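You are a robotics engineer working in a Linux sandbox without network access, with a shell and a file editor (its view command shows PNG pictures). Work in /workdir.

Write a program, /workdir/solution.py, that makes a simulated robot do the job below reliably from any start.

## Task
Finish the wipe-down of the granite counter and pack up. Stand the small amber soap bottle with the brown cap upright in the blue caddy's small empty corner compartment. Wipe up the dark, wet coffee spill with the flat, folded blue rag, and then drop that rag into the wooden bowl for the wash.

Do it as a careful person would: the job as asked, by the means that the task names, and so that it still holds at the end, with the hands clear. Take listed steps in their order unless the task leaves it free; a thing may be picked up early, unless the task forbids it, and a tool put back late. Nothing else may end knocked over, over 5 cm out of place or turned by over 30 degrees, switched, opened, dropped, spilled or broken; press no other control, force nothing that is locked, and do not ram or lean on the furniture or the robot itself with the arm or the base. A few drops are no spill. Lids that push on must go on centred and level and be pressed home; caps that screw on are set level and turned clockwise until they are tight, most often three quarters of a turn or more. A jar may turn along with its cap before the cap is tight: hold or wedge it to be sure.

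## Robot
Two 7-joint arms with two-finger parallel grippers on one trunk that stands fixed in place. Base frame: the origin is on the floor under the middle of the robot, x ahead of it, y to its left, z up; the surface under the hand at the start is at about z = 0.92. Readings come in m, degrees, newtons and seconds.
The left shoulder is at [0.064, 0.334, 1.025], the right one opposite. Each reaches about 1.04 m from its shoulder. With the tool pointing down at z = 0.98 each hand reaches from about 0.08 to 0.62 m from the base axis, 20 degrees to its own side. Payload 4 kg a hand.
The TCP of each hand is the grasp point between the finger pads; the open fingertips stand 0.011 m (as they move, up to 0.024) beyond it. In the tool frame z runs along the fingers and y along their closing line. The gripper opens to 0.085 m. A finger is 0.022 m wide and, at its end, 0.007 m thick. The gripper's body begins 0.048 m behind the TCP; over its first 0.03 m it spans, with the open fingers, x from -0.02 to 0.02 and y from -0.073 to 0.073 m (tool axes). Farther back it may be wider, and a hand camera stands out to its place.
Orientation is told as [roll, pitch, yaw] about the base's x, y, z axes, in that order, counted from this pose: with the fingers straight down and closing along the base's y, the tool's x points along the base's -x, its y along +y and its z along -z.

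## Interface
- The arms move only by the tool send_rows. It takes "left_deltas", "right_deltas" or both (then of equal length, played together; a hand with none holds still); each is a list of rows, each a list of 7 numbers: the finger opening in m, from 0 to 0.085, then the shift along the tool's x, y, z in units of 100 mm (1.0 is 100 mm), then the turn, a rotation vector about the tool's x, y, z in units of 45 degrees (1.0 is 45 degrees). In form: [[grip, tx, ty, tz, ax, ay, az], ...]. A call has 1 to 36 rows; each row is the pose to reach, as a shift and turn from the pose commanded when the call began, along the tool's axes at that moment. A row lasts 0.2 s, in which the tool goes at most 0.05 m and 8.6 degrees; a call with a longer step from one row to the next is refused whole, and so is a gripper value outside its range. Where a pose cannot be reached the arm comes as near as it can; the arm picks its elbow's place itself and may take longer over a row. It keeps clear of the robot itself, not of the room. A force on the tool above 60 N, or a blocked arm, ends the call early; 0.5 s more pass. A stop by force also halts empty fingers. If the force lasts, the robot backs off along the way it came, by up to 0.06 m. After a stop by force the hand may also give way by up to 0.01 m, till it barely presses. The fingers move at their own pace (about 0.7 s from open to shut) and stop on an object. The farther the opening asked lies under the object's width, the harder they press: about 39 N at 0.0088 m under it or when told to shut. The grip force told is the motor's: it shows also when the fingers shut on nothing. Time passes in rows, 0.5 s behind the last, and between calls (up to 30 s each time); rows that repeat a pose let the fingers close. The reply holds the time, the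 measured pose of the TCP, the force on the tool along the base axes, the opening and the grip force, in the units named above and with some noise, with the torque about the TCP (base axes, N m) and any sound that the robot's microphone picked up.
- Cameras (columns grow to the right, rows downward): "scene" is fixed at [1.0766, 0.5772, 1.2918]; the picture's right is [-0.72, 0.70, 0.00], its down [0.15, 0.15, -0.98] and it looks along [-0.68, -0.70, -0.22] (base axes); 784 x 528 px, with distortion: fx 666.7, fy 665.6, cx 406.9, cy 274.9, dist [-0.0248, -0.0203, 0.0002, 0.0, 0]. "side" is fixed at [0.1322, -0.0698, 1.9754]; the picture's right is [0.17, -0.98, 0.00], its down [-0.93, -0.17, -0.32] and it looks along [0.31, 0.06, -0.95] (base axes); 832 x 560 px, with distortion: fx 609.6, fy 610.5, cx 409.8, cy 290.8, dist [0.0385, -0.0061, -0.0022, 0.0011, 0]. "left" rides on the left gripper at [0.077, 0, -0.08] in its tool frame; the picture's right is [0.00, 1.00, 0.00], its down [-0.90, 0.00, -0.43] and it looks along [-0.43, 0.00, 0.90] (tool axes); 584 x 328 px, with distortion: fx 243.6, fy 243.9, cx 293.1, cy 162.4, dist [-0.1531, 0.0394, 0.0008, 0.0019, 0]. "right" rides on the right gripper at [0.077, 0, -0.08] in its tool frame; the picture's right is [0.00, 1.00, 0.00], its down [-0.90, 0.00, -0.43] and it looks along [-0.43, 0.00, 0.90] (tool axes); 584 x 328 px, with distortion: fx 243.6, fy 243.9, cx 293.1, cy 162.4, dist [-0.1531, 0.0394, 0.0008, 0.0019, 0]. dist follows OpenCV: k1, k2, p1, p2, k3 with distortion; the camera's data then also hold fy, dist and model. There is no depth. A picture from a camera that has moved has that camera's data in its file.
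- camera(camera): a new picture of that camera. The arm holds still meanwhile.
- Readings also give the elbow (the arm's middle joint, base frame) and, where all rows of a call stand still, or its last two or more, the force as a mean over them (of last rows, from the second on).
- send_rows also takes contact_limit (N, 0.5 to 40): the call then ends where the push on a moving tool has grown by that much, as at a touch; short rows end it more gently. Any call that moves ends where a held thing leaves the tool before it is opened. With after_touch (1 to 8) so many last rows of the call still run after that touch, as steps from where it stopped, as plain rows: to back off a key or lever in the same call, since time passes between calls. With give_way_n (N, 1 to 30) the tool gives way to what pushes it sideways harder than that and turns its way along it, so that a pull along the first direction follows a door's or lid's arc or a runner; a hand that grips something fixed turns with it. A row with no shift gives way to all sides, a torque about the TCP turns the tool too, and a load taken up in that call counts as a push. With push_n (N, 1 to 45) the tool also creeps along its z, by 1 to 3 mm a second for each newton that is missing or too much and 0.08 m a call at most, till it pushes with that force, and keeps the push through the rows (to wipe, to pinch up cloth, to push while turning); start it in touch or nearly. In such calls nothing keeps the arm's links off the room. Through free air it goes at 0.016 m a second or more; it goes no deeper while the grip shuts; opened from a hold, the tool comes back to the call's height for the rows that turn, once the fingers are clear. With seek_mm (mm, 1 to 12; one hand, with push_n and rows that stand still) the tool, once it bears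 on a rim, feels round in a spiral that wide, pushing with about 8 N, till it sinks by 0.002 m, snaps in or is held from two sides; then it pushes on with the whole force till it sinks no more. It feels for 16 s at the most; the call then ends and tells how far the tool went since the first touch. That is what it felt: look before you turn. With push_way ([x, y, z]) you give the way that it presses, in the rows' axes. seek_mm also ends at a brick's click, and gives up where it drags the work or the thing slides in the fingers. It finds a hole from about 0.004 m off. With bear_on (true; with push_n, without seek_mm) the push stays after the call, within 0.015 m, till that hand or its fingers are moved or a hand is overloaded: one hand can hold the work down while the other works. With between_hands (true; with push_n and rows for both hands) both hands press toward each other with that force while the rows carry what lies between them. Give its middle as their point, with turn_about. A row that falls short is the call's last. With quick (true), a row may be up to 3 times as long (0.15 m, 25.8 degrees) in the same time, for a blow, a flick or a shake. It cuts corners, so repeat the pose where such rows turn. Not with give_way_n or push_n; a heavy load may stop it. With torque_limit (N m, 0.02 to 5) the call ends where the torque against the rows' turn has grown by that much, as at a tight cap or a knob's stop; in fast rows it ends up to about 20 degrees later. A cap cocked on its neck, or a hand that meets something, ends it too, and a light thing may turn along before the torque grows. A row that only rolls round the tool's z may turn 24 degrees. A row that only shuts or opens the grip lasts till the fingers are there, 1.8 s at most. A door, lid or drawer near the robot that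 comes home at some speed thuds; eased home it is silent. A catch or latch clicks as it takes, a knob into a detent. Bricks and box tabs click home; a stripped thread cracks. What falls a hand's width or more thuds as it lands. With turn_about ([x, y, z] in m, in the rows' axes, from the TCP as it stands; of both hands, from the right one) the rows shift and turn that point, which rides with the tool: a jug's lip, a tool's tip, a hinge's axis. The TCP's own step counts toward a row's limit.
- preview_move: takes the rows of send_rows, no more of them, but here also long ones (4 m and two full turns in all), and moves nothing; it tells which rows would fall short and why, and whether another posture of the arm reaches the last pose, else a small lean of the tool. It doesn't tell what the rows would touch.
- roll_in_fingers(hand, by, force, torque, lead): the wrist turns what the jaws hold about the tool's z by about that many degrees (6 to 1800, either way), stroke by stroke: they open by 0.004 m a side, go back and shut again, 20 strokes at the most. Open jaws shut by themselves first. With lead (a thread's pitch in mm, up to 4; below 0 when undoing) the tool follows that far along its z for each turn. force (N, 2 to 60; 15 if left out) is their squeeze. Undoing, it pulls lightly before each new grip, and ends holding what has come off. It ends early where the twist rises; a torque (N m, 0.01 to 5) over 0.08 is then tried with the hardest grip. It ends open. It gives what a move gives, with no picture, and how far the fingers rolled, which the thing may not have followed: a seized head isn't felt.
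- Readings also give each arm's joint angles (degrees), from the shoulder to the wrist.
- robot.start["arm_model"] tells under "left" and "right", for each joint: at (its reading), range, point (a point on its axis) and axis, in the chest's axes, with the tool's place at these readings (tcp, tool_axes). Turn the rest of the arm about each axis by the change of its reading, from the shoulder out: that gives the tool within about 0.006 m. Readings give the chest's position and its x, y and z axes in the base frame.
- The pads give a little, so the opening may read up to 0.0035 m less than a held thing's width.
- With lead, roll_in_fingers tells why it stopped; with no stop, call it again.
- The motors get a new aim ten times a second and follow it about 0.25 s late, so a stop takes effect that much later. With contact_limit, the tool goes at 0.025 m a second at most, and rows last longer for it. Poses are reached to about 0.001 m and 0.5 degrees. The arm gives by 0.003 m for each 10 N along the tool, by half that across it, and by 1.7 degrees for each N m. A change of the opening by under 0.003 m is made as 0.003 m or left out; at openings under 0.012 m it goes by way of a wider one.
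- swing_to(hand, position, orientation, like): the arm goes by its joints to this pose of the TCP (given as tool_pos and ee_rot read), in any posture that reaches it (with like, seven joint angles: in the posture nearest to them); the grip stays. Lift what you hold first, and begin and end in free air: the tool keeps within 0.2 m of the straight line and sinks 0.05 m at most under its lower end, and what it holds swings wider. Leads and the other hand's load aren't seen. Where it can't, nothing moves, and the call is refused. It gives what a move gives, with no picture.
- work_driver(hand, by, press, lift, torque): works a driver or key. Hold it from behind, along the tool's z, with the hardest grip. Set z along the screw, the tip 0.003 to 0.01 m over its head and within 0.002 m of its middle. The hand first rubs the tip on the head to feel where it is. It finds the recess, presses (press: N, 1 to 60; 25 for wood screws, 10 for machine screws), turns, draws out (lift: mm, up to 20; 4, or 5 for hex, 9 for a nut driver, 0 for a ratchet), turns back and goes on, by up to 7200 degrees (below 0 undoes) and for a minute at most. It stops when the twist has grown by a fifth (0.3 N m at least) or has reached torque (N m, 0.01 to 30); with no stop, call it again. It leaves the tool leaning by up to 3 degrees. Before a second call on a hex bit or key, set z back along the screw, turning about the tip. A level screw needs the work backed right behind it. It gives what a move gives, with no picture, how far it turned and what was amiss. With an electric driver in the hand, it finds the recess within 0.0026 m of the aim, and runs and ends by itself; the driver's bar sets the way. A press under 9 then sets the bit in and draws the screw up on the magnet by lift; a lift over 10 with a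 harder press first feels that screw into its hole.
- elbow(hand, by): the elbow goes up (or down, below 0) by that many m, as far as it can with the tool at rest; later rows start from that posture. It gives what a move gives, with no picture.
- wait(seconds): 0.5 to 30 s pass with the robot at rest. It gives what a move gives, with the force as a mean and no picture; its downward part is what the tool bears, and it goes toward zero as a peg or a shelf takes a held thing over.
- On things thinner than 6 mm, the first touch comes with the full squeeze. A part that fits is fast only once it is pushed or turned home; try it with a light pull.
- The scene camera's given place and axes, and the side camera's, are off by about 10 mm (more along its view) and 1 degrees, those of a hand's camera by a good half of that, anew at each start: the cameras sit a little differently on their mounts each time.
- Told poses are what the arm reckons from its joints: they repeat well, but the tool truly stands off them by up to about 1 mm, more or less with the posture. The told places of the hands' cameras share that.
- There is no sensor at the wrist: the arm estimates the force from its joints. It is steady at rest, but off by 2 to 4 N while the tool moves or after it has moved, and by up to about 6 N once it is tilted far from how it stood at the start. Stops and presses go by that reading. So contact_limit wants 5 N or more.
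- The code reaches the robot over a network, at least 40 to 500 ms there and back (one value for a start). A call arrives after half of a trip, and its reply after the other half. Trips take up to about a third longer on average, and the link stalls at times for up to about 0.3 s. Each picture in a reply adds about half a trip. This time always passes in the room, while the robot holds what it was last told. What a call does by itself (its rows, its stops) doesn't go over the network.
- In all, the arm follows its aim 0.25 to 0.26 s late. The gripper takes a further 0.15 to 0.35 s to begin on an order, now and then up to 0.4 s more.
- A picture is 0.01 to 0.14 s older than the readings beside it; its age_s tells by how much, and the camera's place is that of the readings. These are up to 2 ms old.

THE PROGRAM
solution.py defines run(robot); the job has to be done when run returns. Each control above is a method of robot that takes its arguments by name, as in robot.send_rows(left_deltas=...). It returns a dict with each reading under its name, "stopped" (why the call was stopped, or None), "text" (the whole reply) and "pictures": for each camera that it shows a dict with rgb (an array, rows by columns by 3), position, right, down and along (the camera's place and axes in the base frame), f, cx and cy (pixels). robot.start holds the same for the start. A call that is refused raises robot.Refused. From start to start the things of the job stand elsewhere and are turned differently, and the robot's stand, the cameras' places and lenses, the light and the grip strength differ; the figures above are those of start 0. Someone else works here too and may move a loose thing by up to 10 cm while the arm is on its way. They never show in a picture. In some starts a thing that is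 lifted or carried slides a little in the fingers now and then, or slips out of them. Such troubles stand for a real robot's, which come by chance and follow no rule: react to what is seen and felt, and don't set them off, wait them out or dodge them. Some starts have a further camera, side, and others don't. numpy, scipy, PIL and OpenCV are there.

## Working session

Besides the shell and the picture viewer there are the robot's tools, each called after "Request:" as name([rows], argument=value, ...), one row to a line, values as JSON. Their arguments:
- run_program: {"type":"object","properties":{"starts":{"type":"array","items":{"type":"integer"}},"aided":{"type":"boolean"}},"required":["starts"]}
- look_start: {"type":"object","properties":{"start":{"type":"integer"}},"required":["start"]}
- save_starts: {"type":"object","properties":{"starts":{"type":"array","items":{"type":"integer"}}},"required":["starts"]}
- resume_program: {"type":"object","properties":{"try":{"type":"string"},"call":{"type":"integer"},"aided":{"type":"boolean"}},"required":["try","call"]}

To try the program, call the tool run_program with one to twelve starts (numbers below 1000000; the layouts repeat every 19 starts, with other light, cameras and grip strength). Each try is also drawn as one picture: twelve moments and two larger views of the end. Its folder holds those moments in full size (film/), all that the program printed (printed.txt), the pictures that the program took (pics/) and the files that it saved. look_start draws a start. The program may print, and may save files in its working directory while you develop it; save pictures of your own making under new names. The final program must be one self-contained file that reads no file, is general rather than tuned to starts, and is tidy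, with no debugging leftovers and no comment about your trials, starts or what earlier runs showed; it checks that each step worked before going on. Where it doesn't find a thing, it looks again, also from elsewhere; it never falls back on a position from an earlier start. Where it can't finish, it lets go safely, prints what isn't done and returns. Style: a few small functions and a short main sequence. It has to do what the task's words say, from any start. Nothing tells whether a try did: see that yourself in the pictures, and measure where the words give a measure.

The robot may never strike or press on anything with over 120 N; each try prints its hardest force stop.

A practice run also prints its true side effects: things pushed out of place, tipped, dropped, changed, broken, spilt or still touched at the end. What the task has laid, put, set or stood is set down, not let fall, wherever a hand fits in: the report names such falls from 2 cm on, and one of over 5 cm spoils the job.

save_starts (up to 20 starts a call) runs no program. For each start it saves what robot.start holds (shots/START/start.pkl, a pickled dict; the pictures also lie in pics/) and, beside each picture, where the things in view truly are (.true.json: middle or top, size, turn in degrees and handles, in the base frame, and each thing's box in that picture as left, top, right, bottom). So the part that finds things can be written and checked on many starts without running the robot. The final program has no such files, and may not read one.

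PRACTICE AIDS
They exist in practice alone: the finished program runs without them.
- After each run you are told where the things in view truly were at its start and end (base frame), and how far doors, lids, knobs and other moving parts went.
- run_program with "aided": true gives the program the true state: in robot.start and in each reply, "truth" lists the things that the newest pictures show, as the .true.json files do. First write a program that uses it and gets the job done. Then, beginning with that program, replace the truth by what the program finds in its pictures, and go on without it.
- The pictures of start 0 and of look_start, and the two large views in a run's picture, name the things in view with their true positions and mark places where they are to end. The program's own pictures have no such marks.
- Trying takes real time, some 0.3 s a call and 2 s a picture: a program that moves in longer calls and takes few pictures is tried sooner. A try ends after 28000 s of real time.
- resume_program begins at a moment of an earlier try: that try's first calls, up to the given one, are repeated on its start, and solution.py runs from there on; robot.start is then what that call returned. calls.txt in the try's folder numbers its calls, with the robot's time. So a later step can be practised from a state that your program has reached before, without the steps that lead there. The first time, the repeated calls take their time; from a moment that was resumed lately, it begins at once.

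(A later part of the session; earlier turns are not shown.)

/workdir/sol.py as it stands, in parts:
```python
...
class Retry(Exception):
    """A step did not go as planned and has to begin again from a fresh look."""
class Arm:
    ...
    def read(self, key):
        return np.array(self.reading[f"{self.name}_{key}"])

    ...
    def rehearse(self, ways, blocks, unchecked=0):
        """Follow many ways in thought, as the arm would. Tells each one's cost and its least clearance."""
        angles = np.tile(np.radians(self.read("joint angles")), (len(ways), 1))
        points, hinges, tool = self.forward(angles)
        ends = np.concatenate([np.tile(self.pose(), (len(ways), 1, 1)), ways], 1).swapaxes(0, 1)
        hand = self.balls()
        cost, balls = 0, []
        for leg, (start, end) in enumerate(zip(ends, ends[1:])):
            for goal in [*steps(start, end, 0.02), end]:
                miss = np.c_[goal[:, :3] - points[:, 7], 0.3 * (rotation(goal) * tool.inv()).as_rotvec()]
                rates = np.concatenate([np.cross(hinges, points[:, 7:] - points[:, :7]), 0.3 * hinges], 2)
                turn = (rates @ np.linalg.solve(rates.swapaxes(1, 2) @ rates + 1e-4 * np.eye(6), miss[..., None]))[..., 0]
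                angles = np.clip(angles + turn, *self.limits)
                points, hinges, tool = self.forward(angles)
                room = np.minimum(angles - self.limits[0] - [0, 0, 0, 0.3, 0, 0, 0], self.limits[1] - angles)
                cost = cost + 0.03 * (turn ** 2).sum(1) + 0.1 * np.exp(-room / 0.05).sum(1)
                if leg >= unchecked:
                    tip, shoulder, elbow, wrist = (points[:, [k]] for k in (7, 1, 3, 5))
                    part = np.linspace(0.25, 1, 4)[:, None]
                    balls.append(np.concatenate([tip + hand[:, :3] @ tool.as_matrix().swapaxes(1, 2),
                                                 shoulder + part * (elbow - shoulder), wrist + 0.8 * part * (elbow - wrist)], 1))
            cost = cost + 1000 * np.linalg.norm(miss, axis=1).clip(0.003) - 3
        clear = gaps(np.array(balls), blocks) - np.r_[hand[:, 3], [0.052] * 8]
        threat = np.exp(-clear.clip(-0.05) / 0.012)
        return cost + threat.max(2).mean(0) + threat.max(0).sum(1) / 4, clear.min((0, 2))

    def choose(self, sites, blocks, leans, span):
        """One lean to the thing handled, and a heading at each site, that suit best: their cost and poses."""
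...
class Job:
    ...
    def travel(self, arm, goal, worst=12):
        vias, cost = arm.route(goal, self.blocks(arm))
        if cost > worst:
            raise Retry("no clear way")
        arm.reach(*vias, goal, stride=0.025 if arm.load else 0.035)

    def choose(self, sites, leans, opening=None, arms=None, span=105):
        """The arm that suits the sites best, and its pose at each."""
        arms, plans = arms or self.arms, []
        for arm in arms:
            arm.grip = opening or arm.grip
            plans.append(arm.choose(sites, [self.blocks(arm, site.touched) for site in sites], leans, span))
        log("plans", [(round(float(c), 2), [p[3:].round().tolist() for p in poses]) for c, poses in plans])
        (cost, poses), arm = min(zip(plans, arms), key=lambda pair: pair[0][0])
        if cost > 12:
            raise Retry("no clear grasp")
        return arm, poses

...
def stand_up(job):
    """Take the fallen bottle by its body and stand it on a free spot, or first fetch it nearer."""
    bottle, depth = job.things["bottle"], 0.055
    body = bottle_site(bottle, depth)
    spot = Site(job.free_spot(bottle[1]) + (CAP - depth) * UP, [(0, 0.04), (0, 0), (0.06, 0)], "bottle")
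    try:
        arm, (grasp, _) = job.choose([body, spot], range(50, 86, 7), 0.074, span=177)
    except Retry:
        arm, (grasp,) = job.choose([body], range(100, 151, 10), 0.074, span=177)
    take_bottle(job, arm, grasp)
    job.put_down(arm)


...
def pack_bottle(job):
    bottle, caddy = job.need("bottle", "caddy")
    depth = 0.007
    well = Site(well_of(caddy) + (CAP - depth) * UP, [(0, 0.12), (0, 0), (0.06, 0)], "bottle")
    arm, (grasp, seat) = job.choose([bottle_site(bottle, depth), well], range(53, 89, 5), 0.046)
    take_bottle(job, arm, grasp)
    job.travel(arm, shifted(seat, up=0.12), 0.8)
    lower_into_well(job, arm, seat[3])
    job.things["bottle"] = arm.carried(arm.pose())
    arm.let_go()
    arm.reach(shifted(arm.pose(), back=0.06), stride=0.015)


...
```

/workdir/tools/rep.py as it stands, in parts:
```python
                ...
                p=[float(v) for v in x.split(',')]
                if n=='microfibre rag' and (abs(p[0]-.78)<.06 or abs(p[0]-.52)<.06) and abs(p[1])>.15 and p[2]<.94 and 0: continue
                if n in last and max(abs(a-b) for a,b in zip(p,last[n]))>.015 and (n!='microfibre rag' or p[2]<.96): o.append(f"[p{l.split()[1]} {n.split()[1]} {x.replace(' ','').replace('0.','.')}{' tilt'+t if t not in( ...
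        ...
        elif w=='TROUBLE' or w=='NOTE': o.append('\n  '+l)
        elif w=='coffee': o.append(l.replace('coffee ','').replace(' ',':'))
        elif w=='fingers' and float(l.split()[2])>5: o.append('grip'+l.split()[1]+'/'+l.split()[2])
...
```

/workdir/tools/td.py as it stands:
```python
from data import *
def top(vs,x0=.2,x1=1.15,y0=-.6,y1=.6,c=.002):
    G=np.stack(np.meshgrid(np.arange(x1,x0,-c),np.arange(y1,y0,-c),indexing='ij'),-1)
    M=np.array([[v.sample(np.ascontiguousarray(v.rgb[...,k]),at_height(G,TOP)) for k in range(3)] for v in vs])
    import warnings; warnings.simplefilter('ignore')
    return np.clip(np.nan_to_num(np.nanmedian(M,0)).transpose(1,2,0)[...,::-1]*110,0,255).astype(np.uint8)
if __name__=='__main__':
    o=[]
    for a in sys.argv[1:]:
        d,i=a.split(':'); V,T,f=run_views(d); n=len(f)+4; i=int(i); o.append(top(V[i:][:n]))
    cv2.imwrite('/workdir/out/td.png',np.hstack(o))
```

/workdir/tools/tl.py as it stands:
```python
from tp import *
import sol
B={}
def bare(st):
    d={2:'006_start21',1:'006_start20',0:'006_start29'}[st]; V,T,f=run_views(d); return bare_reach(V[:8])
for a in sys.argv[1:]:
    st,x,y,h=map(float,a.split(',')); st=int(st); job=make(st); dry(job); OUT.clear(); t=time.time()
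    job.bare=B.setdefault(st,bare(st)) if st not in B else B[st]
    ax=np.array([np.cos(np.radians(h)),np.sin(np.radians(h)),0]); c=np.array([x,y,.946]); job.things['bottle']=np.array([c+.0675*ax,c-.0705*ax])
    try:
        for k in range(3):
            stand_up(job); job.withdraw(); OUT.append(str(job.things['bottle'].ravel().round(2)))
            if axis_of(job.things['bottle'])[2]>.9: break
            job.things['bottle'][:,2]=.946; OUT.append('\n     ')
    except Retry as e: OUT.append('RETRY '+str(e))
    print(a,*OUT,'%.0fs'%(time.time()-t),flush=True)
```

```bash
cd /workdir; python3 - <<'E'
s=open('/workdir/sol.py').read()
def rep(a,b):
    global s
    assert s.count(a)==1,(s.count(a),a); s=s.replace(a,b)
rep('''                room = np.minimum(angles - self.limits[0] - [0, 0, 0, 0.3, 0, 0, 0], self.limits[1] - angles)
                cost = cost + 0.03 * (turn ** 2).sum(1) + 0.1 * np.exp(-room / 0.05).sum(1)
                if leg >= unchecked:
''','''                cost = cost + 0.03 * (turn ** 2).sum(1)
                if leg >= unchecked:
                    room = np.minimum(angles - self.limits[0] - [0, 0, 0, 0.3, 0, 0, 0], self.limits[1] - angles)
                    cost = cost + 0.1 * np.exp(-room / 0.05).sum(1)
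''')
rep("def choose(self, sites, leans, opening=None, arms=None, span=105):","def choose(self, sites, leans, opening=None, arms=None, span=105, worst=12):")
rep('''        if cost > 12:
            raise Retry("no clear grasp")''','''        if cost > worst:
            raise Retry("no clear grasp")''')
rep("range(50, 86, 7), 0.074, span=177)","range(50, 86, 7), 0.074, span=177, worst=3)")
rep("arm, (grasp,) = job.choose([body], range(100, 151, 10), 0.074, span=177)","arm, (grasp,) = job.choose([body], [55, 70, 85, 100, 110, 120, 130, 140], 0.074, span=177)")
open('/workdir/sol.py','w').write(s)
E
cd tools; export OMP_NUM_THREADS=1 OPENBLAS_NUM_THREADS=1; (python3 tl.py 2,.606,.077,99 1,.66,-.03,135 2,.62,.07,60 > /tmp/a.txt 2>&1 &  python3 tl.py 1,.66,-.03,-90  1,.7,-.07,30 > /tmp/b.txt 2>&1; B=1 python3 tp.py 3 7 1 0 >> /tmp/b.txt; wait); cat /tmp/a.txt /tmp/b.txt
```

```text
2,.606,.077,99 [(4.73,[[111,-5],[-15,85]]),(26.07,[[153,-26],[30,64]])] [(4.62,[[111,-5]]),(0.63,[[99,30]])] T93 93 67 24 -10 [(0.72,[[105,30]])] c0.4 T7(z0.98,0.96) -15 11 T30 [ 0.34  0.07  0.92  0.38 -0.07  0.92] 
      [(0.38,[[105,-33],[-90,57]]),(0.44,[[105,-26],[99,64]])] T113 127 74 24 24 [(0.57,[[42,57]])] c1.2 T30(z1.01,1.02) 10 33 T21 [0.36 0.02 1.06 0.36 0.02 0.92] 49s
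1,.66,-.03,135 [(0.41,[[135,-40],[-90,50]]),(0.45,[[135,-40],[-51,50]])] T109 126 49 24 24 [(0.52,[[-24,50]])] c0.4 T27(z1.01,1.01) 10 84 T23 [ 0.65 -0.02  1.06  0.65 -0.02  0.92] 24s
2,.62,.07,60 [(8.65,[[72,-5],[-15,85]]),(43.03,[[147,-40],[39,50]])] [(0.67,[[60,40]]),(0.62,[[60,30]])] T92 93 66 24 -1 [(0.72,[[66,30]])] c0.3 T14(z0.98,0.96) -15 11 T30 [ 0.38  0.06  0.92  0.32 -0.06  0.92] 
      [(0.38,[[66,-33],[-90,57]]),(2.02,[[78,-19],[105,71]])] T111 111 56 24 24 [(0.57,[[-90,57]])] c0.4 T27(z1.01,1.01) 9 37 T29 [0.36 0.02 1.06 0.36 0.02 0.92] 32s
1,.66,-.03,-90 [(22.83,[[-147,-33],[-30,57]]),(4.03,[[-102,-12],[24,78]])] [(0.61,[[-90,30]]),(6.36,[[-87,-20]])] T114[e27] 133[e27] 68 24 24 [(0.72,[[-105,30]])] T29(z0.98,0.98) -15 11 T31 [0.41 0.03 0.92 0.45 0.16 0.92] 
      [(0.44,[[-105,-33],[-72,57]]),(0.44,[[-105,-33],[51,57]])] T73 73 50 24 24 [(0.52,[[-87,57]])] c1.9 T24(z1.01,1.01) 10 72 T28 [0.43 0.08 1.06 0.43 0.08 0.92] 33s
1,.7,-.07,30 [(25.44,[[96,-40],[-93,50]]),(874.73,[[117,-40],[-54,50]])] [(3.6,[[15,30]]),(1.11,[[30,20]])] T64 65 16 13 21 [(0.68,[[3,20]])] T27(z0.98,0.97) -16 12 T32 [0.48 0.08 0.92 0.35 0.08 0.92] 
      [(0.6,[[3,-19],[-75,71]]),(0.81,[[3,-5],[78,85]])] T119 133 58 24 24 [(0.63,[[51,71]])] c0.4 T27(z1.01,1.01) 10 49 T27 [0.43 0.08 1.06 0.43 0.08 0.92] 40s
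3 [(2.57,[[36,83],[78,83]]),(1.24,[[48,88],[45,88]])] T28 28 27 24[e28] 20[e27] c1.1 RETRY no clear way 20s
7 [(2.86,[[-60,73],[78,73]]),(3.29,[[57,88],[45,88]])] T17[e24] 19[e24] 19 2[e30] 3[e28] c1.4 RETRY no clear way 12s
1 [(0.82,[[-72,58],[-60,58]]),(0.86,[[-3,53],[-45,53]])] T70 70 59 34 25 c0.5 T17(z1.07,1.16)[e21] 14[e24] -69 16 T34 13s
0 [(1.17,[[-78,73],[-63,73]]),(0.74,[[-3,53],[-54,53]])] T87 117 83 64 24 c0.4 T19(z1.07,1.17) 14 -69 19 T23 11s
```

```bash
cd /workdir; sed -i 's/range(53, 89, 5), 0.046/range(48, 89, 5), 0.046/' sol.py; cp sol.py solution.py; python3 - <<'E'
s=open('tools/rep.py').read()
s=s.replace("        elif w=='coffee':","""        elif w=='close': o.append('q'+l.split()[-1][:4])
        elif w=='hover':
            v=[float(x) for x in re.findall(r'-?\\d+\\.\\d*',l)]; o.append('hover(%d,%d,%d|%d,%d)q%.1f'%(*[round(1e3*(v[6+i]-v[i])) for i in range(5)],v[-1]))
        elif w=='coffee':""")
s=s.replace("if n=='microfibre rag' and (abs(p[0]-.78)<.06 or abs(p[0]-.52)<.06) and abs(p[1])>.15 and p[2]<.94 and 0: continue","if n=='microfibre rag' and any(abs(p[0]-a)+abs(p[1]-b)<.006 for a,b in((.847,.232),(.847,.132),(.453,-.232))): continue")
open('tools/rep.py','w').write(s)
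E
```

```text
(no output)
```

Request:
run_program(starts=[21,40,3,7,58,76], aided=true)

```text
start 21: the program ran to its end; ended at 277 s after 101 calls; force stops 0; side effects: none; picture: runs/011_start21/film.png
truly, at the start (base frame, m): soap bottle middle [0.581, 0.073, 0.99], turned -45.0 degrees; small caddy well top [0.534, 0.213, 0.924], turned -6.0 degrees; microfibre rag middle [0.798, 0.034, 0.929], its own corners [[0.805, -0.03, 0.942], [0.736, -0.004, 0.935], [0.734, -0.004, 0.931], [0.807, -0.028, 0.938]], 20% lying open; wooden bowl middle [0.682, -0.22, 0.946], turned -24.0 degrees; window spray nozzle middle [0.496, 0.314, 1.166], turned to -0.0 degrees (shut -90.0, open 0.0); microfibre rag middle [0.453, -0.232, 0.927], its own corners [[0.521, -0.201, 0.933], [0.512, -0.174, 0.929], [0.519, -0.174, 0.923], [0.517, -0.188, 0.935]], 26% lying open; window spray trigger middle [0.511, 0.315, 1.137], turned to -0.0 degrees (shut 0.0, open 17.0); flip lid middle [0.581, 0.073, 1.067], turned to -0.0 degrees (shut 0.0, open 150.0); cap middle [0.581, 0.073, 1.055], turned -45.0 degrees; window spray head middle [0.54, 0.317, 1.061], turned 4.0 degrees; used dryer sheet middle [0.485, 0.061, 0.925], its own corners [[0.453, -0.053, 0.933], [0.544, -0.035, 0.92], [0.506, 0.143, 0.955], [0.525, 0.133, 0.932]], 62% lying open; degreaser spray nozzle middle [0.616, 0.275, 1.166], turned to -90.0 degrees (shut -90.0, open 0.0); degreaser spray trigger middle [0.619, 0.287, 1.139], turned to -0.0 degrees (shut 0.0, open 17.0); window spray bottle middle [0.548, 0.318, 1.032], turned 4.0 degrees; degreaser spray head middle [0.624, 0.308, 1.058], turned 76.0 degrees; box flap middle [0.656, 0.228, 1.056], turned to -0.0 degrees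 (shut 0.0, open 170.0)
truly, at the end (base frame, m): soap bottle middle [0.533, 0.21, 0.994], turned -91.0 degrees; small caddy well top [0.534, 0.213, 0.924], turned -6.0 degrees; microfibre rag middle [0.683, -0.225, 0.944], its own corners [[0.619, -0.229, 0.929], [0.634, -0.168, 0.951], [0.636, -0.168, 0.944], [0.645, -0.226, 0.927]], 15% lying open; wooden bowl middle [0.682, -0.22, 0.946], turned -24.0 degrees; window spray nozzle middle [0.496, 0.314, 1.166], turned to -0.0 degrees (shut -90.0, open 0.0); window spray trigger middle [0.511, 0.315, 1.137], turned to -0.0 degrees (shut 0.0, open 17.0); window spray head middle [0.54, 0.317, 1.061], turned 4.0 degrees; degreaser spray nozzle middle [0.616, 0.275, 1.166], turned to -90.0 degrees (shut -90.0, open 0.0); degreaser spray head middle [0.624, 0.308, 1.058], turned 76.0 degrees; degreaser spray trigger middle [0.619, 0.287, 1.139], turned to -0.0 degrees (shut 0.0, open 17.0); refill spray nozzle middle [0.666, 0.294, 1.195], turned to -0.0 degrees (shut -90.0, open 0.0); flip lid middle [0.533, 0.21, 1.071], turned to 0.0 degrees (shut 0.0, open 150.0); refill spray trigger middle [0.678, 0.295, 1.167], turned to -0.0 degrees (shut 0.0, open 17.0); cap middle [0.533, 0.21, 1.059], turned -91.0 degrees; window spray bottle middle [0.548, 0.318, 1.032], turned 4.0 degrees; refill spray head middle [0.701, 0.296, 1.121], turned 4.0 degrees
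truly, parts that move: window spray nozzle turns from -90 (shut) to 0 (open) degrees: -0 at the start, -0 to -0 on the way, -0 at the end; window spray trigger turns from 0 (shut) to 17 (open) degrees: -0 at the start, -0 to -0 on the way, -0 at the end; flip lid turns from 0 (shut) to 150 (open) degrees: -0 at the start, -0 to 0.1 on the way, 0 at the end; degreaser spray nozzle turns from -90 (shut) to 0 (open) degrees: -90 at the start, -90 to -90 on the way, -90 at the end; degreaser spray trigger turns from 0 (shut) to 17 (open) degrees: -0 at the start, -0 to -0 on the way, -0 at the end; box flap turns from 0 (shut) to 170 (open) degrees: -0 at the start, -0 to -0 on the way, -0 at the end; refill spray nozzle turns from -90 (shut) to 0 (open) degrees: -0 at the start, -0 to -0 on the way, -0 at the end; refill spray trigger turns from 0 (shut) to 17 (open) degrees: -0 at the start, -0 to -0 on the way, -0 at the end
Done.

start 40: the program ran to its end; ended at 253 s after 101 calls; force stops 0; side effects: none; picture: runs/011_start40/film.png
truly, at the start (base frame, m): soap bottle middle [0.581, 0.073, 0.99], turned -45.0 degrees; small caddy well top [0.534, 0.213, 0.924], turned -6.0 degrees; microfibre rag middle [0.798, 0.034, 0.929], its own corners [[0.805, -0.03, 0.942], [0.736, -0.004, 0.935], [0.734, -0.004, 0.931], [0.807, -0.028, 0.938]], 20% lying open; wooden bowl middle [0.682, -0.22, 0.946], turned -24.0 degrees; window spray nozzle middle [0.496, 0.314, 1.166], turned to -0.0 degrees (shut -90.0, open 0.0); microfibre rag middle [0.453, -0.232, 0.927], its own corners [[0.521, -0.201, 0.933], [0.512, -0.174, 0.929], [0.519, -0.174, 0.923], [0.517, -0.188, 0.935]], 26% lying open; window spray trigger middle [0.511, 0.315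, 1.137], turned to -0.0 degrees (shut 0.0, open 17.0); window spray head middle [0.54, 0.317, 1.061], turned 4.0 degrees; flip lid middle [0.581, 0.073, 1.067], turned to -0.0 degrees (shut 0.0, open 150.0); cap middle [0.581, 0.073, 1.055], turned -45.0 degrees; degreaser spray nozzle middle [0.616, 0.275, 1.166], turned to -90.0 degrees (shut -90.0, open 0.0); degreaser spray trigger middle [0.619, 0.287, 1.139], turned to -0.0 degrees (shut 0.0, open 17.0); used dryer sheet middle [0.485, 0.061, 0.925], its own corners [[0.453, -0.053, 0.933], [0.544, -0.035, 0.92], [0.506, 0.143, 0.955], [0.525, 0.133, 0.932]], 62% lying open; degreaser spray head middle [0.624, 0.308, 1.058], turned 76.0 degrees; window spray bottle middle [0.548, 0.318, 1.032], turned 4.0 degrees; refill spray nozzle middle [0.666, 0.294, 1.195], turned to -0.0 degrees (shut -90.0, open 0.0)
truly, at the end (base frame, m): soap bottle middle [0.537, 0.208, 0.994], turned -86.0 degrees; small caddy well top [0.534, 0.213, 0.924], turned -6.0 degrees; microfibre rag middle [0.685, -0.228, 0.946], its own corners [[0.62, -0.24, 0.931], [0.635, -0.174, 0.94], [0.65, -0.167, 0.931], [0.652, -0.233, 0.928]], 15% lying open; wooden bowl middle [0.682, -0.22, 0.946], turned -24.0 degrees; window spray nozzle middle [0.496, 0.314, 1.166], turned to -0.0 degrees (shut -90.0, open 0.0); window spray trigger middle [0.511, 0.315, 1.137], turned to -0.0 degrees (shut 0.0, open 17.0); window spray head middle [0.54, 0.317, 1.061], turned 4.0 degrees; degreaser spray nozzle middle [0.616, 0.275, 1.166], turned to -90.0 degrees (shut -90.0, open 0.0); degreaser spray head middle [0.624, 0.308, 1.058], turned 76.0 degrees; degreaser spray trigger middle [0.619, 0.287, 1.139], turned to -0.0 degrees (shut 0.0, open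 17.0); refill spray nozzle middle [0.666, 0.294, 1.195], turned to -0.0 degrees (shut -90.0, open 0.0); refill spray trigger middle [0.678, 0.295, 1.167], turned to -0.0 degrees (shut 0.0, open 17.0); flip lid middle [0.536, 0.208, 1.071], turned to -0.0 degrees (shut 0.0, open 150.0); window spray bottle middle [0.548, 0.318, 1.032], turned 4.0 degrees; cap middle [0.537, 0.208, 1.059], turned -86.0 degrees; refill spray head middle [0.701, 0.296, 1.121], turned 4.0 degrees
truly, parts that move: window spray nozzle turns from -90 (shut) to 0 (open) degrees: -0 at the start, -0 to -0 on the way, -0 at the end; window spray trigger turns from 0 (shut) to 17 (open) degrees: -0 at the start, -0 to -0 on the way, -0 at the end; flip lid turns from 0 (shut) to 150 (open) degrees: -0 at the start, -0 to -0 on the way, -0 at the end; degreaser spray nozzle turns from -90 (shut) to 0 (open) degrees: -90 at the start, -90 to -90 on the way, -90 at the end; degreaser spray trigger turns from 0 (shut) to 17 (open) degrees: -0 at the start, -0 to -0 on the way, -0 at the end; refill spray nozzle turns from -90 (shut) to 0 (open) degrees: -0 at the start, -0 to -0 on the way, -0 at the end; refill spray trigger turns from 0 (shut) to 17 (open) degrees: -0 at the start, -0 to -0 on the way, -0 at the end; box flap turns from 0 (shut) to 170 (open) degrees: -0 at the start, -0 to -0 on the way, -0 at the end
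Done.

start 3: the program ran to its end; ended at 338 s after 131 calls; force stops 0; side effects: none; picture: runs/011_start3/film.png
truly, at the start (base frame, m): soap bottle middle [0.938, 0.164, 0.99], turned -9.0 degrees; small caddy well top [0.534, 0.213, 0.924], turned -6.0 degrees; microfibre rag middle [0.798, 0.034, 0.929], its own corners [[0.805, -0.03, 0.942], [0.736, -0.004, 0.935], [0.734, -0.004, 0.931], [0.807, -0.028, 0.938]], 20% lying open; wooden bowl middle [0.894, -0.234, 0.946], turned -36.0 degrees; window spray nozzle middle [0.496, 0.314, 1.166], turned to -0.0 degrees (shut -90.0, open 0.0); window spray trigger middle [0.511, 0.315, 1.137], turned to -0.0 degrees (shut 0.0, open 17.0); window spray head middle [0.54, 0.317, 1.061], turned 4.0 degrees; microfibre rag middle [0.453, -0.232, 0.927], its own corners [[0.521, -0.201, 0.933], [0.512, -0.174, 0.929], [0.519, -0.174, 0.923], [0.517, -0.188, 0.935]], 26% lying open; degreaser spray nozzle middle [0.616, 0.275, 1.166], turned to -90.0 degrees (shut -90.0, open 0.0); degreaser spray trigger middle [0.619, 0.287, 1.139], turned to -0.0 degrees (shut 0.0, open 17.0); used dryer sheet middle [0.485, 0.061, 0.925], its own corners [[0.453, -0.053, 0.933], [0.544, -0.035, 0.92], [0.506, 0.143, 0.955], [0.525, 0.133, 0.932]], 62% lying open; window spray bottle middle [0.548, 0.318, 1.032], turned 4.0 degrees; degreaser spray head middle [0.624, 0.308, 1.058], turned 76.0 degrees; refill spray nozzle middle [0.666, 0.294, 1.195], turned to -0.0 degrees (shut -90.0, open 0.0); box flap middle [0.656, 0.228, 1.056], turned to -0.0 degrees (shut 0.0, open 170.0); refill spray trigger middle [0.678, 0.295, 1.167], turned to -0.0 degrees (shut 0.0, open 17.0)
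truly, at the end (base frame, m): soap bottle middle [0.533, 0.207, 0.994], turned -7.0 degrees; small caddy well top [0.534, 0.213, 0.924], turned -6.0 degrees; microfibre rag middle [0.892, -0.23, 0.941], its own corners [[0.856, -0.288, 0.951], [0.822, -0.233, 0.947], [0.824, -0.228, 0.943], [0.865, -0.287, 0.94]], 16% lying open; wooden bowl middle [0.894, -0.234, 0.946], turned -36.0 degrees; window spray nozzle middle [0.496, 0.314, 1.166], turned to -0.0 degrees (shut -90.0, open 0.0); window spray trigger middle [0.511, 0.315, 1.137], turned to -0.0 degrees (shut 0.0, open 17.0); window spray head middle [0.54, 0.317, 1.061], turned 4.0 degrees; degreaser spray nozzle middle [0.616, 0.275, 1.166], turned to -90.0 degrees (shut -90.0, open 0.0); degreaser spray head middle [0.624, 0.308, 1.058], turned 76.0 degrees; degreaser spray trigger middle [0.619, 0.287, 1.139], turned to -0.0 degrees (shut 0.0, open 17.0); refill spray nozzle middle [0.666, 0.294, 1.195], turned to -0.0 degrees (shut -90.0, open 0.0); refill spray trigger middle [0.678, 0.295, 1.167], turned to -0.0 degrees (shut 0.0, open 17.0); flip lid middle [0.533, 0.207, 1.071], turned to -0.0 degrees (shut 0.0, open 150.0); cap middle [0.533, 0.207, 1.059], turned -7.0 degrees; window spray bottle middle [0.548, 0.318, 1.032], turned 4.0 degrees; refill spray head middle [0.701, 0.296, 1.121], turned 4.0 degrees
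truly, parts that move: window spray nozzle turns from -90 (shut) to 0 (open) degrees: -0 at the start, -0 to -0 on the way, -0 at the end; window spray trigger turns from 0 (shut) to 17 (open) degrees: -0 at the start, -0 to -0 on the way, -0 at the end; degreaser spray nozzle turns from -90 (shut) to 0 (open) degrees: -90 at the start, -90 to -90 on the way, -90 at the end; degreaser spray trigger turns from 0 (shut) to 17 (open) degrees: -0 at the start, -0 to -0 on the way, -0 at the end; refill spray nozzle turns from -90 (shut) to 0 (open) degrees: -0 at the start, -0 to -0 on the way, -0 at the end; box flap turns from 0 (shut) to 170 (open) degrees: -0 at the start, -0 to -0 on the way, -0 at the end; refill spray trigger turns from 0 (shut) to 17 (open) degrees: -0 at the start, -0 to -0 on the way, -0 at the end; surface spray nozzle turns from -90 (shut) to 0 (open) degrees: -0 at the start, -0 to -0 on the way, -0 at the end
Trouble: no clear way
Done.

start 7: the program ran to its end; ended at 363 s after 131 calls; force stops 0; side effects: none; picture: runs/011_start7/film.png
truly, at the start (base frame, m): soap bottle middle [0.902, 0.196, 0.99], turned 12.0 degrees; small caddy well top [0.534, 0.213, 0.924], turned -6.0 degrees; microfibre rag middle [0.798, 0.034, 0.929], its own corners [[0.805, -0.03, 0.942], [0.736, -0.004, 0.935], [0.734, -0.004, 0.931], [0.807, -0.028, 0.938]], 20% lying open; wooden bowl middle [0.868, -0.281, 0.946], turned 10.0 degrees; window spray nozzle middle [0.496, 0.314, 1.166], turned to -0.0 degrees (shut -90.0, open 0.0); window spray trigger middle [0.511, 0.315, 1.137], turned to -0.0 degrees (shut 0.0, open 17.0); window spray head middle [0.54, 0.317, 1.061], turned 4.0 degrees; degreaser spray nozzle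 middle [0.616, 0.275, 1.166], turned to -90.0 degrees (shut -90.0, open 0.0); degreaser spray trigger middle [0.619, 0.287, 1.139], turned to -0.0 degrees (shut 0.0, open 17.0); window spray bottle middle [0.548, 0.318, 1.032], turned 4.0 degrees; degreaser spray head middle [0.624, 0.308, 1.058], turned 76.0 degrees; box flap middle [0.656, 0.228, 1.056], turned to -0.0 degrees (shut 0.0, open 170.0); refill spray nozzle middle [0.666, 0.294, 1.195], turned to -0.0 degrees (shut -90.0, open 0.0); used dryer sheet middle [0.485, 0.061, 0.925], its own corners [[0.453, -0.053, 0.933], [0.544, -0.035, 0.92], [0.506, 0.143, 0.955], [0.525, 0.133, 0.932]], 62% lying open; refill spray trigger middle [0.678, 0.295, 1.167], turned to -0.0 degrees (shut 0.0, open 17.0); cleaning caddy middle [0.621, 0.257, 1.002], turned -6.0 degrees
truly, at the end (base frame, m): soap bottle middle [0.532, 0.209, 0.994], turned 3.0 degrees; small caddy well top [0.534, 0.213, 0.924], turned -6.0 degrees; microfibre rag middle [0.866, -0.281, 0.942], its own corners [[0.814, -0.327, 0.962], [0.798, -0.269, 0.946], [0.8, -0.264, 0.942], [0.83, -0.332, 0.944]], 16% lying open; wooden bowl middle [0.868, -0.281, 0.946], turned 10.0 degrees; window spray nozzle middle [0.496, 0.314, 1.166], turned to -0.0 degrees (shut -90.0, open 0.0); window spray trigger middle [0.511, 0.315, 1.137], turned to -0.0 degrees (shut 0.0, open 17.0); window spray head middle [0.54, 0.317, 1.061], turned 4.0 degrees; degreaser spray nozzle middle [0.616, 0.275, 1.166], turned to -90.0 degrees (shut -90.0, open 0.0); degreaser spray head middle [0.624, 0.308, 1.058], turned 76.0 degrees; degreaser spray trigger middle [0.619, 0.287, 1.139], turned to -0.0 degrees (shut 0.0, open 17.0); refill spray nozzle middle [0.666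, 0.294, 1.195], turned to -0.0 degrees (shut -90.0, open 0.0); flip lid middle [0.532, 0.209, 1.071], turned to -0.0 degrees (shut 0.0, open 150.0); refill spray trigger middle [0.678, 0.295, 1.167], turned to -0.0 degrees (shut 0.0, open 17.0); cap middle [0.532, 0.209, 1.059], turned 3.0 degrees; window spray bottle middle [0.548, 0.318, 1.032], turned 4.0 degrees; refill spray head middle [0.701, 0.296, 1.121], turned 4.0 degrees
truly, parts that move: window spray nozzle turns from -90 (shut) to 0 (open) degrees: -0 at the start, -0 to -0 on the way, -0 at the end; window spray trigger turns from 0 (shut) to 17 (open) degrees: -0 at the start, -0 to -0 on the way, -0 at the end; degreaser spray nozzle turns from -90 (shut) to 0 (open) degrees: -90 at the start, -90 to -90 on the way, -90 at the end; degreaser spray trigger turns from 0 (shut) to 17 (open) degrees: -0 at the start, -0 to -0 on the way, -0 at the end; box flap turns from 0 (shut) to 170 (open) degrees: -0 at the start, -0 to -0 on the way, -0 at the end; refill spray nozzle turns from -90 (shut) to 0 (open) degrees: -0 at the start, -0 to -0 on the way, -0 at the end; refill spray trigger turns from 0 (shut) to 17 (open) degrees: -0 at the start, -0 to -0 on the way, -0 at the end; surface spray nozzle turns from -90 (shut) to 0 (open) degrees: -0 at the start, -0 to -0 on the way, -0 at the end
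Trouble: no clear way
Done.

start 58: the program ran to its end; ended at 242 s after 101 calls; force stops 0; side effects: none; picture: runs/011_start58/film.png
truly, at the start (base frame, m): soap bottle middle [0.399, -0.175, 0.99], turned 85.0 degrees; small caddy well top [0.766, -0.213, 0.924], turned 174.0 degrees; microfibre rag middle [0.502, -0.034, 0.929], its own corners [[0.495, 0.03, 0.942], [0.564, 0.004, 0.935], [0.566, 0.004, 0.931], [0.493, 0.028, 0.938]], 20% lying open; wooden bowl middle [0.566, 0.304, 0.946], turned 94.0 degrees; surface spray nozzle middle [0.473, -0.161, 1.131], turned to -0.0 degrees (shut -90.0, open 0.0); surface spray head middle [0.488, -0.193, 1.039], turned -66.0 degrees; surface spray trigger middle [0.479, -0.172, 1.103], turned to -0.0 degrees (shut 0.0, open 17.0); flip lid middle [0.399, -0.175, 1.067], turned to -0.0 degrees (shut 0.0, open 150.0); cap middle [0.399, -0.175, 1.055], turned 84.0 degrees; surface spray bottle middle [0.49, -0.198, 1.011], turned -66.0 degrees; refill spray head middle [0.599, -0.296, 1.121], turned -176.0 degrees; refill spray bottle middle [0.594, -0.297, 1.094], turned -176.0 degrees; refill spray trigger middle [0.622, -0.295, 1.167], turned to -0.0 degrees (shut 0.0, open 17.0); refill spray nozzle middle [0.634, -0.294, 1.195], turned to -0.0 degrees (shut -90.0, open 0.0); box flap middle [0.644, -0.228, 1.056], turned to -0.0 degrees (shut 0.0, open 170.0); degreaser spray nozzle middle [0.684, -0.275, 1.166], turned to -90.0 degrees (shut -90.0, open 0.0)
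truly, at the end (base frame, m): soap bottle middle [0.764, -0.213, 0.994], turned 37.0 degrees; small caddy well top [0.766, -0.213, 0.924], turned 174.0 degrees; microfibre rag middle [0.555, 0.305, 0.945], its own corners [[0.611, 0.34, 0.932], [0.626, 0.281, 0.95], [0.624, 0.28, 0.945], [0.6, 0.343, 0.927]], 15% lying open; wooden bowl middle [0.566, 0.304, 0.946], turned 94.0 degrees; refill spray head middle [0.599, -0.296, 1.121], turned -176.0 degrees; refill spray nozzle middle [0.634, -0.294, 1.195], turned to -0.0 degrees (shut -90.0, open 0.0); refill spray trigger middle [0.622, -0.295, 1.167], turned to -0.0 degrees (shut 0.0, open 17.0); surface spray head middle [0.488, -0.193, 1.039], turned -66.0 degrees; surface spray nozzle middle [0.473, -0.161, 1.131], turned to -0.0 degrees (shut -90.0, open 0.0); surface spray trigger middle [0.479, -0.172, 1.103], turned to -0.0 degrees (shut 0.0, open 17.0); refill spray bottle middle [0.594, -0.297, 1.094], turned -176.0 degrees; degreaser spray head middle [0.676, -0.308, 1.058], turned -104.0 degrees; degreaser spray nozzle middle [0.684, -0.275, 1.166], turned to -90.0 degrees (shut -90.0, open 0.0); degreaser spray trigger middle [0.681, -0.287, 1.139], turned to -0.0 degrees (shut 0.0, open 17.0); surface spray bottle middle [0.49, -0.198, 1.011], turned -66.0 degrees; mirror plate middle [0.325, 0.56, 0.924], turned -180.0 degrees
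truly, parts that move: surface spray nozzle turns from -90 (shut) to 0 (open) degrees: -0 at the start, -0 to -0 on the way, -0 at the end; surface spray trigger turns from 0 (shut) to 17 (open) degrees: -0 at the start, -0 to -0 on the way, -0 at the end; flip lid turns from 0 (shut) to 150 (open) degrees: -0 at the start, -0 to 0.3 on the way, -0 at the end; refill spray trigger turns from 0 (shut) to 17 (open) degrees: -0 at the start, -0 to -0 on the way, -0 at the end; refill spray nozzle turns from -90 (shut) to 0 (open) degrees: -0 at the start, -0 to -0 on the way, -0 at the end; box flap turns from 0 (shut) to 170 (open) degrees: -0 at the start, -0 to -0 on the way, -0 at the end; degreaser spray nozzle turns from -90 (shut) to 0 (open) degrees: -90 at the start, -90 to -90 on the way, -90 at the end; degreaser spray trigger turns from 0 (shut) to 17 (open) degrees: -0 at the start, -0 to -0 on the way, -0 at the end
Done.

start 76: the program ran to its end; ended at 277 s after 101 calls; force stops 0; side effects: none; picture: runs/011_start76/film.png
truly, at the start (base frame, m): soap bottle middle [0.688, -0.143, 0.99], turned 82.0 degrees; microfibre rag middle [0.502, -0.134, 0.929], its own corners [[0.495, -0.07, 0.942], [0.563, -0.096, 0.935], [0.566, -0.096, 0.931], [0.493, -0.072, 0.938]], 20% lying open; wooden bowl middle [0.308, 0.146, 0.946], turned -119.0 degrees; surface spray nozzle middle [0.473, -0.261, 1.131], turned to -0.0 degrees (shut -90.0, open 0.0); surface spray trigger middle [0.478, -0.273, 1.103], turned to -0.0 degrees (shut 0.0, open 17.0); surface spray head middle [0.488, -0.293, 1.039], turned -66.0 degrees; surface spray bottle middle [0.49, -0.298, 1.011], turned -66.0 degrees; refill spray head middle [0.599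, -0.397, 1.121], turned -176.0 degrees; refill spray trigger middle [0.621, -0.395, 1.167], turned to -0.0 degrees (shut 0.0, open 17.0); refill spray nozzle middle [0.634, -0.394, 1.195], turned to -0.0 degrees (shut -90.0, open 0.0); refill spray bottle middle [0.594, -0.397, 1.094], turned -176.0 degrees; flip lid middle [0.688, -0.143, 1.067], turned to -0.0 degrees (shut 0.0, open 150.0); box flap middle [0.644, -0.328, 1.056], turned to -0.0 degrees (shut 0.0, open 170.0); cap middle [0.688, -0.143, 1.055], turned 82.0 degrees; degreaser spray nozzle middle [0.684, -0.375, 1.166], turned to -90.0 degrees (shut -90.0, open 0.0); degreaser spray trigger middle [0.681, -0.387, 1.139], turned to -0.0 degrees (shut 0.0, open 17.0)
truly, at the end (base frame, m): soap bottle middle [0.763, -0.311, 0.994], turned 34.0 degrees; microfibre rag middle [0.315, 0.138, 0.945], its own corners [[0.256, 0.154, 0.927], [0.284, 0.207, 0.951], [0.285, 0.207, 0.946], [0.279, 0.146, 0.927]], 15% lying open; wooden bowl middle [0.308, 0.146, 0.946], turned -119.0 degrees; surface spray nozzle middle [0.473, -0.261, 1.131], turned to -0.0 degrees (shut -90.0, open 0.0); refill spray head middle [0.599, -0.397, 1.121], turned -176.0 degrees; surface spray head middle [0.488, -0.293, 1.039], turned -66.0 degrees; surface spray trigger middle [0.478, -0.273, 1.103], turned to -0.0 degrees (shut 0.0, open 17.0); refill spray nozzle middle [0.634, -0.394, 1.195], turned to -0.0 degrees (shut -90.0, open 0.0); refill spray trigger middle [0.621, -0.395, 1.167], turned to -0.0 degrees (shut 0.0, open 17.0); refill spray bottle middle [0.594, -0.397, 1.094], turned -176.0 degrees; degreaser spray head middle [0.676, -0.408, 1.058], turned -104.0 degrees; degreaser spray nozzle middle [0.684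, -0.375, 1.166], turned to -90.0 degrees (shut -90.0, open 0.0); degreaser spray trigger middle [0.681, -0.387, 1.139], turned to -0.0 degrees (shut 0.0, open 17.0); surface spray bottle middle [0.49, -0.298, 1.011], turned -66.0 degrees; box flap middle [0.644, -0.328, 1.056], turned to -0.0 degrees (shut 0.0, open 170.0); mirror plate middle [0.325, 0.46, 0.924], turned 180.0 degrees
truly, parts that move: surface spray nozzle turns from -90 (shut) to 0 (open) degrees: -0 at the start, -0 to -0 on the way, -0 at the end; surface spray trigger turns from 0 (shut) to 17 (open) degrees: -0 at the start, -0 to -0 on the way, -0 at the end; refill spray trigger turns from 0 (shut) to 17 (open) degrees: -0 at the start, -0 to -0 on the way, -0 at the end; refill spray nozzle turns from -90 (shut) to 0 (open) degrees: -0 at the start, -0 to -0 on the way, -0 at the end; flip lid turns from 0 (shut) to 150 (open) degrees: -0 at the start, -0 to 0.1 on the way, -0 at the end; box flap turns from 0 (shut) to 170 (open) degrees: -0 at the start, -0 to -0 on the way, -0 at the end; degreaser spray nozzle turns from -90 (shut) to 0 (open) degrees: -90 at the start, -90 to -90 on the way, -90 at the end; degreaser spray trigger turns from 0 (shut) to 17 (open) degrees: -0 at the start, -0 to -0 on the way, -0 at the end
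Done.
```

```bash
cd /workdir; cp sol.py tools/sol_v3.py; python3 tools/rep.py 11
```

```text
== 011_start21 Done.
  [(0.44,[[-3,48],[15,48]]),(0.4,[[78,48],[33,48]])] T98 q0.55 q1.11 grip0.0299/19.5 T16 [p10 bottle .53,.21,1.11 tilt1] hover(-5,-2,0|-2,0)q1.5 touch@1.065 T22 [p14 bottle .533,.21,.994] [(0.88,[[27,55],[-57,55],[-15,55]]),(0.95,[[27,60],[9,60],[12,60]])] T67 touch@0.944 grip0.0148/19.5 before:739 T36 touch@0.952 T39 cells:0 T54 T88 [p35 rag .683,-.225,.944]
== 011_start3 Trouble: no clear way | Done.
  [(2.99,[[36,88],[78,88]]),(1.3,[[48,88],[45,88]])] T28 q0.59 q1.30 grip0.03/36.4 T19 
  TROUBLE no clear way [(0.81,[[87,88]])] T25 touch@1.055 T37 [p10 bottle .665,.057,.99] [(0.46,[[9,53],[15,53]]),(0.38,[[60,48],[30,48]])] T98 q0.52 q1.06 grip0.0323/36.8 T15 [p20 bottle .534,.209,1.109 tilt3] hover(2,3,0|3,1)q1.5 touch@1.063 T28 [p24 bottle .533,.207,.994] [(51,[[33,65],[-39,65],[3,65]]),(0.97,[[63,60],[24,60],[27,60]])] T97 touch@0.944 grip0.0145/36.7 before:811 T37 touch@0.947 T35 cells:0 T53 T104 [p45 rag .892,-.23,.941]
== 011_start40 Done.
  [(0.44,[[-3,48],[15,48]]),(0.4,[[78,48],[33,48]])] T98 q0.55 q1.10 grip0.0307/21.8 T15 [p10 bottle .535,.21,1.103] hover(-1,-2,5|-3,4)q1.5 touch@1.068 T23 [p14 bottle .537,.208,.994] [(0.91,[[21,55],[-57,55],[-15,55]]),(0.95,[[27,60],[6,60],[12,60]])] T67 touch@0.944 grip0.0148/21.7 before:790 T36 touch@0.951 T43 cells:0 T52 T81 [p35 rag .685,-.228,.946]
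== 011_start58 Done.
  [(0.83,[[-48,53],[-48,53]]),(0.75,[[0,48],[-42,48]])] T85 q0.44 q0.92 grip0.0304/44.8 T14 [p10 bottle .765,-.212,1.108 tilt1] hover(1,-1,1|2,-1)q1.3 touch@1.062 T28 [p14 bottle .764,-.213,.994] [(0.38,[[30,0],[-27,0],[-105,0]]),(0.55,[[-15,35],[60,35],[84,35]])] T64 touch@0.94 grip0.014/44.5 before:735 T33 touch@0.95 T35 cells:0 T50 T112 [p35 rag .555,.305,.945]
== 011_start7 Trouble: no clear way | Done.
  [(2.89,[[-60,73],[78,73]]),(3.33,[[57,88],[42,88]])] T19 q0.51 q1.04 grip0.03/29.8 T9 
  TROUBLE no clear way [(0.99,[[-27,73]])] T8 touch@1.056 T32 [p10 bottle .662,.066,.99] [(0.41,[[24,48],[30,48]]),(0.38,[[69,48],[30,48]])] T98 q0.52 q1.04 grip0.0332/28.4 T18 [p20 bottle .536,.212,1.11 tilt2] hover(2,2,0|4,1)q1.4 touch@1.061 T28 [p24 bottle .532,.209,.994] [(309.67,[[33,65],[-36,65],[3,65]]),(0.95,[[66,60],[18,60],[33,60]])] T97 touch@0.942 grip0.0152/29.9 before:730 T36 touch@0.946 T34 cells:0 T52 T104 [p45 rag .866,-.281,.942]
== 011_start76 Done.
  [(1.18,[[-78,73],[-63,73]]),(0.67,[[-3,48],[-51,48]])] T89 q0.50 q0.98 grip0.03/25.2 T16 [p10 bottle .765,-.312,1.109] hover(0,-2,2|6,-2)q1.1 touch@1.061 T26 [p14 bottle .763,-.311,.994] [(0.41,[[-33,5],[-63,5],[-105,5]]),(0.37,[[30,0],[105,0],[72,0]])] T58 touch@0.94 grip0.0152/24.4 before:672 T34 touch@0.95 T38 cells:0 T48 T108 [p35 rag .315,.138,.945]
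```

```bash
cd /workdir; for d in 010_start21 010_start40; do wc -l runs/$d/calls.txt; grep -n camera runs/$d/calls.txt | head -1 | cut -c1-100; done; tail -22 runs/010_start21/calls.txt | cut -c1-70 | head -6; for d in runs/011*; do ls $d/pics | grep -c side; done
```

```text
109 runs/010_start21/calls.txt
94:94 183.5 s camera
103 runs/010_start40/calls.txt
88:88 153.5 s camera
88 171.9 s send_rows
89 173.4 s send_rows
90 174.9 s send_rows
91 177.5 s send_rows
92 178.9 s send_rows
93 183.1 s send_rows
16
18
16
16
18
16
```

Request:
resume_program(try="010_start21", call=93, aided=true)

```text
start 21: the program crashed; ended at 612 s after 129 calls; force stops 0; side effects: soap is still touched; soap/cap is still touched; soap lid is still touched; picture: runs/012_start21/film.png
truly, at the start (base frame, m): soap bottle middle [0.581, 0.073, 0.99], turned -45.0 degrees; small caddy well top [0.534, 0.213, 0.924], turned -6.0 degrees; microfibre rag middle [0.798, 0.034, 0.929], its own corners [[0.805, -0.03, 0.942], [0.736, -0.004, 0.935], [0.734, -0.004, 0.931], [0.807, -0.028, 0.938]], 20% lying open; wooden bowl middle [0.682, -0.22, 0.946], turned -24.0 degrees; window spray nozzle middle [0.496, 0.314, 1.166], turned to -0.0 degrees (shut -90.0, open 0.0); microfibre rag middle [0.453, -0.232, 0.927], its own corners [[0.521, -0.201, 0.933], [0.512, -0.174, 0.929], [0.519, -0.174, 0.923], [0.517, -0.188, 0.935]], 26% lying open; window spray trigger middle [0.511, 0.315, 1.137], turned to -0.0 degrees (shut 0.0, open 17.0); flip lid middle [0.581, 0.073, 1.067], turned to -0.0 degrees (shut 0.0, open 150.0); cap middle [0.581, 0.073, 1.055], turned -45.0 degrees; window spray head middle [0.54, 0.317, 1.061], turned 4.0 degrees; used dryer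 sheet middle [0.485, 0.061, 0.925], its own corners [[0.453, -0.053, 0.933], [0.544, -0.035, 0.92], [0.506, 0.143, 0.955], [0.525, 0.133, 0.932]], 62% lying open; degreaser spray nozzle middle [0.616, 0.275, 1.166], turned to -90.0 degrees (shut -90.0, open 0.0); degreaser spray trigger middle [0.619, 0.287, 1.139], turned to -0.0 degrees (shut 0.0, open 17.0); window spray bottle middle [0.548, 0.318, 1.032], turned 4.0 degrees; degreaser spray head middle [0.624, 0.308, 1.058], turned 76.0 degrees; box flap middle [0.656, 0.228, 1.056], turned to -0.0 degrees (shut 0.0, open 170.0)
truly, at the end (base frame, m): soap bottle middle [0.534, 0.211, 1.109], turned 80.0 degrees; small caddy well top [0.534, 0.213, 0.924], turned -6.0 degrees; microfibre rag middle [0.798, 0.034, 0.929], its own corners [[0.805, -0.03, 0.942], [0.736, -0.004, 0.935], [0.734, -0.004, 0.931], [0.807, -0.028, 0.938]], 20% lying open; wooden bowl middle [0.682, -0.22, 0.946], turned -24.0 degrees; flip lid middle [0.534, 0.211, 1.185], turned to 0.0 degrees (shut 0.0, open 150.0); cap middle [0.534, 0.211, 1.173], turned 80.0 degrees; window spray nozzle middle [0.496, 0.314, 1.166], turned to -0.0 degrees (shut -90.0, open 0.0); degreaser spray nozzle middle [0.616, 0.275, 1.166], turned to -90.0 degrees (shut -90.0, open 0.0); window spray head middle [0.54, 0.317, 1.061], turned 4.0 degrees; window spray trigger middle [0.511, 0.315, 1.137], turned to -0.0 degrees (shut 0.0, open 17.0); degreaser spray trigger middle [0.619, 0.287, 1.139], turned to -0.0 degrees (shut 0.0, open 17.0); degreaser spray head middle [0.624, 0.308, 1.058], turned 76.0 degrees; refill spray nozzle middle [0.666, 0.294, 1.195], turned to -0.0 degrees (shut -90.0, open 0.0); refill spray trigger middle [0.678, 0.295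, 1.167], turned to -0.0 degrees (shut 0.0, open 17.0); box flap middle [0.656, 0.228, 1.056], turned to -0.0 degrees (shut 0.0, open 170.0); refill spray head middle [0.701, 0.296, 1.121], turned 4.0 degrees
truly, parts that move: window spray nozzle turns from -90 (shut) to 0 (open) degrees: -0 at the start, -0 to -0 on the way, -0 at the end; window spray trigger turns from 0 (shut) to 17 (open) degrees: -0 at the start, -0 to -0 on the way, -0 at the end; flip lid turns from 0 (shut) to 150 (open) degrees: -0 at the start, -0 to 0.3 on the way, 0 at the end; degreaser spray nozzle turns from -90 (shut) to 0 (open) degrees: -90 at the start, -90 to -90 on the way, -90 at the end; degreaser spray trigger turns from 0 (shut) to 17 (open) degrees: -0 at the start, -0 to -0 on the way, -0 at the end; box flap turns from 0 (shut) to 170 (open) degrees: -0 at the start, -0 to -0 on the way, -0 at the end; refill spray nozzle turns from -90 (shut) to 0 (open) degrees: -0 at the start, -0 to -0 on the way, -0 at the end; refill spray trigger turns from 0 (shut) to 17 (open) degrees: -0 at the start, -0 to -0 on the way, -0 at the end
last):
  File "<frozen runpy>", line 203, in _run_module_as_main
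  File "<frozen runpy>", line 88, in _run_code
  File "solution.py", line 852, in run
    _run(robot)
    ~~~~^^^^^^^
  File "solution.py", line 823, in run
    step(job)
    ~~~~^^^^^
  File "solution.py", line 735, in pack_bottle
    lower_into_well(job, arm, seat[3])
    ~~~~~~~~~~~~~~~^^^^^^^^^^^^^^^^^^^
  File "solution.py", line 715, in lower_into_well
    bottle, quality = fit_bottle(job.look(), arm.carried(arm.pose()))
                      ~~~~~~~~~~^^^^^^^^^^^^^^^^^^^^^^^^^^^^^^^^^^^^^
  File "solution.py", line 225, in fit_bottle
    shift, quality = fit_edges(views, warmths, edges, len(ways), (0.007, 0.0025))
                     ~~~~~~~~~^^^^^^^^^^^^^^^^^^^^^^^^^^^^^^^^^^^^^^^^^^^^^^^^^^^
  File "solution.py", line 178, in fit_edges
    fit = optimize.minimize(misfit, shift, (width,), "Nelder-Mead", options=options)
    res = _minimize_neldermead(fun, x0, args, callback, bounds=bounds,
                               **options)
    fsim[k] = func(sim[k])
              ~~~~^^^^^^^^
    fx = function(np.copy(x), *(wrapper_args + args))
  File "solution.py", line 173, in misfit
    return np.nan_to_num(contrasts).clip(-1, 0).mean((1, 2)).sum() + 20 * shift @ shift
           ~~~~~~~~~~~~~~~~~~~~~~~~~~~~~~~~~~~~~~~~~^^^^^^^^
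    rcount = _count_reduce_items(arr, axis, keepdims=keepdims, where=where)
    items *= arr.shape[mu.normalize_axis_index(ax, arr.ndim)]
                       ~~~~~~~~~~~~~~~~~~~~~~~^^^^^^^^^^^^^^
numpy.exceptions.AxisError: axis 1 is out of bounds for array of dimension 1
```

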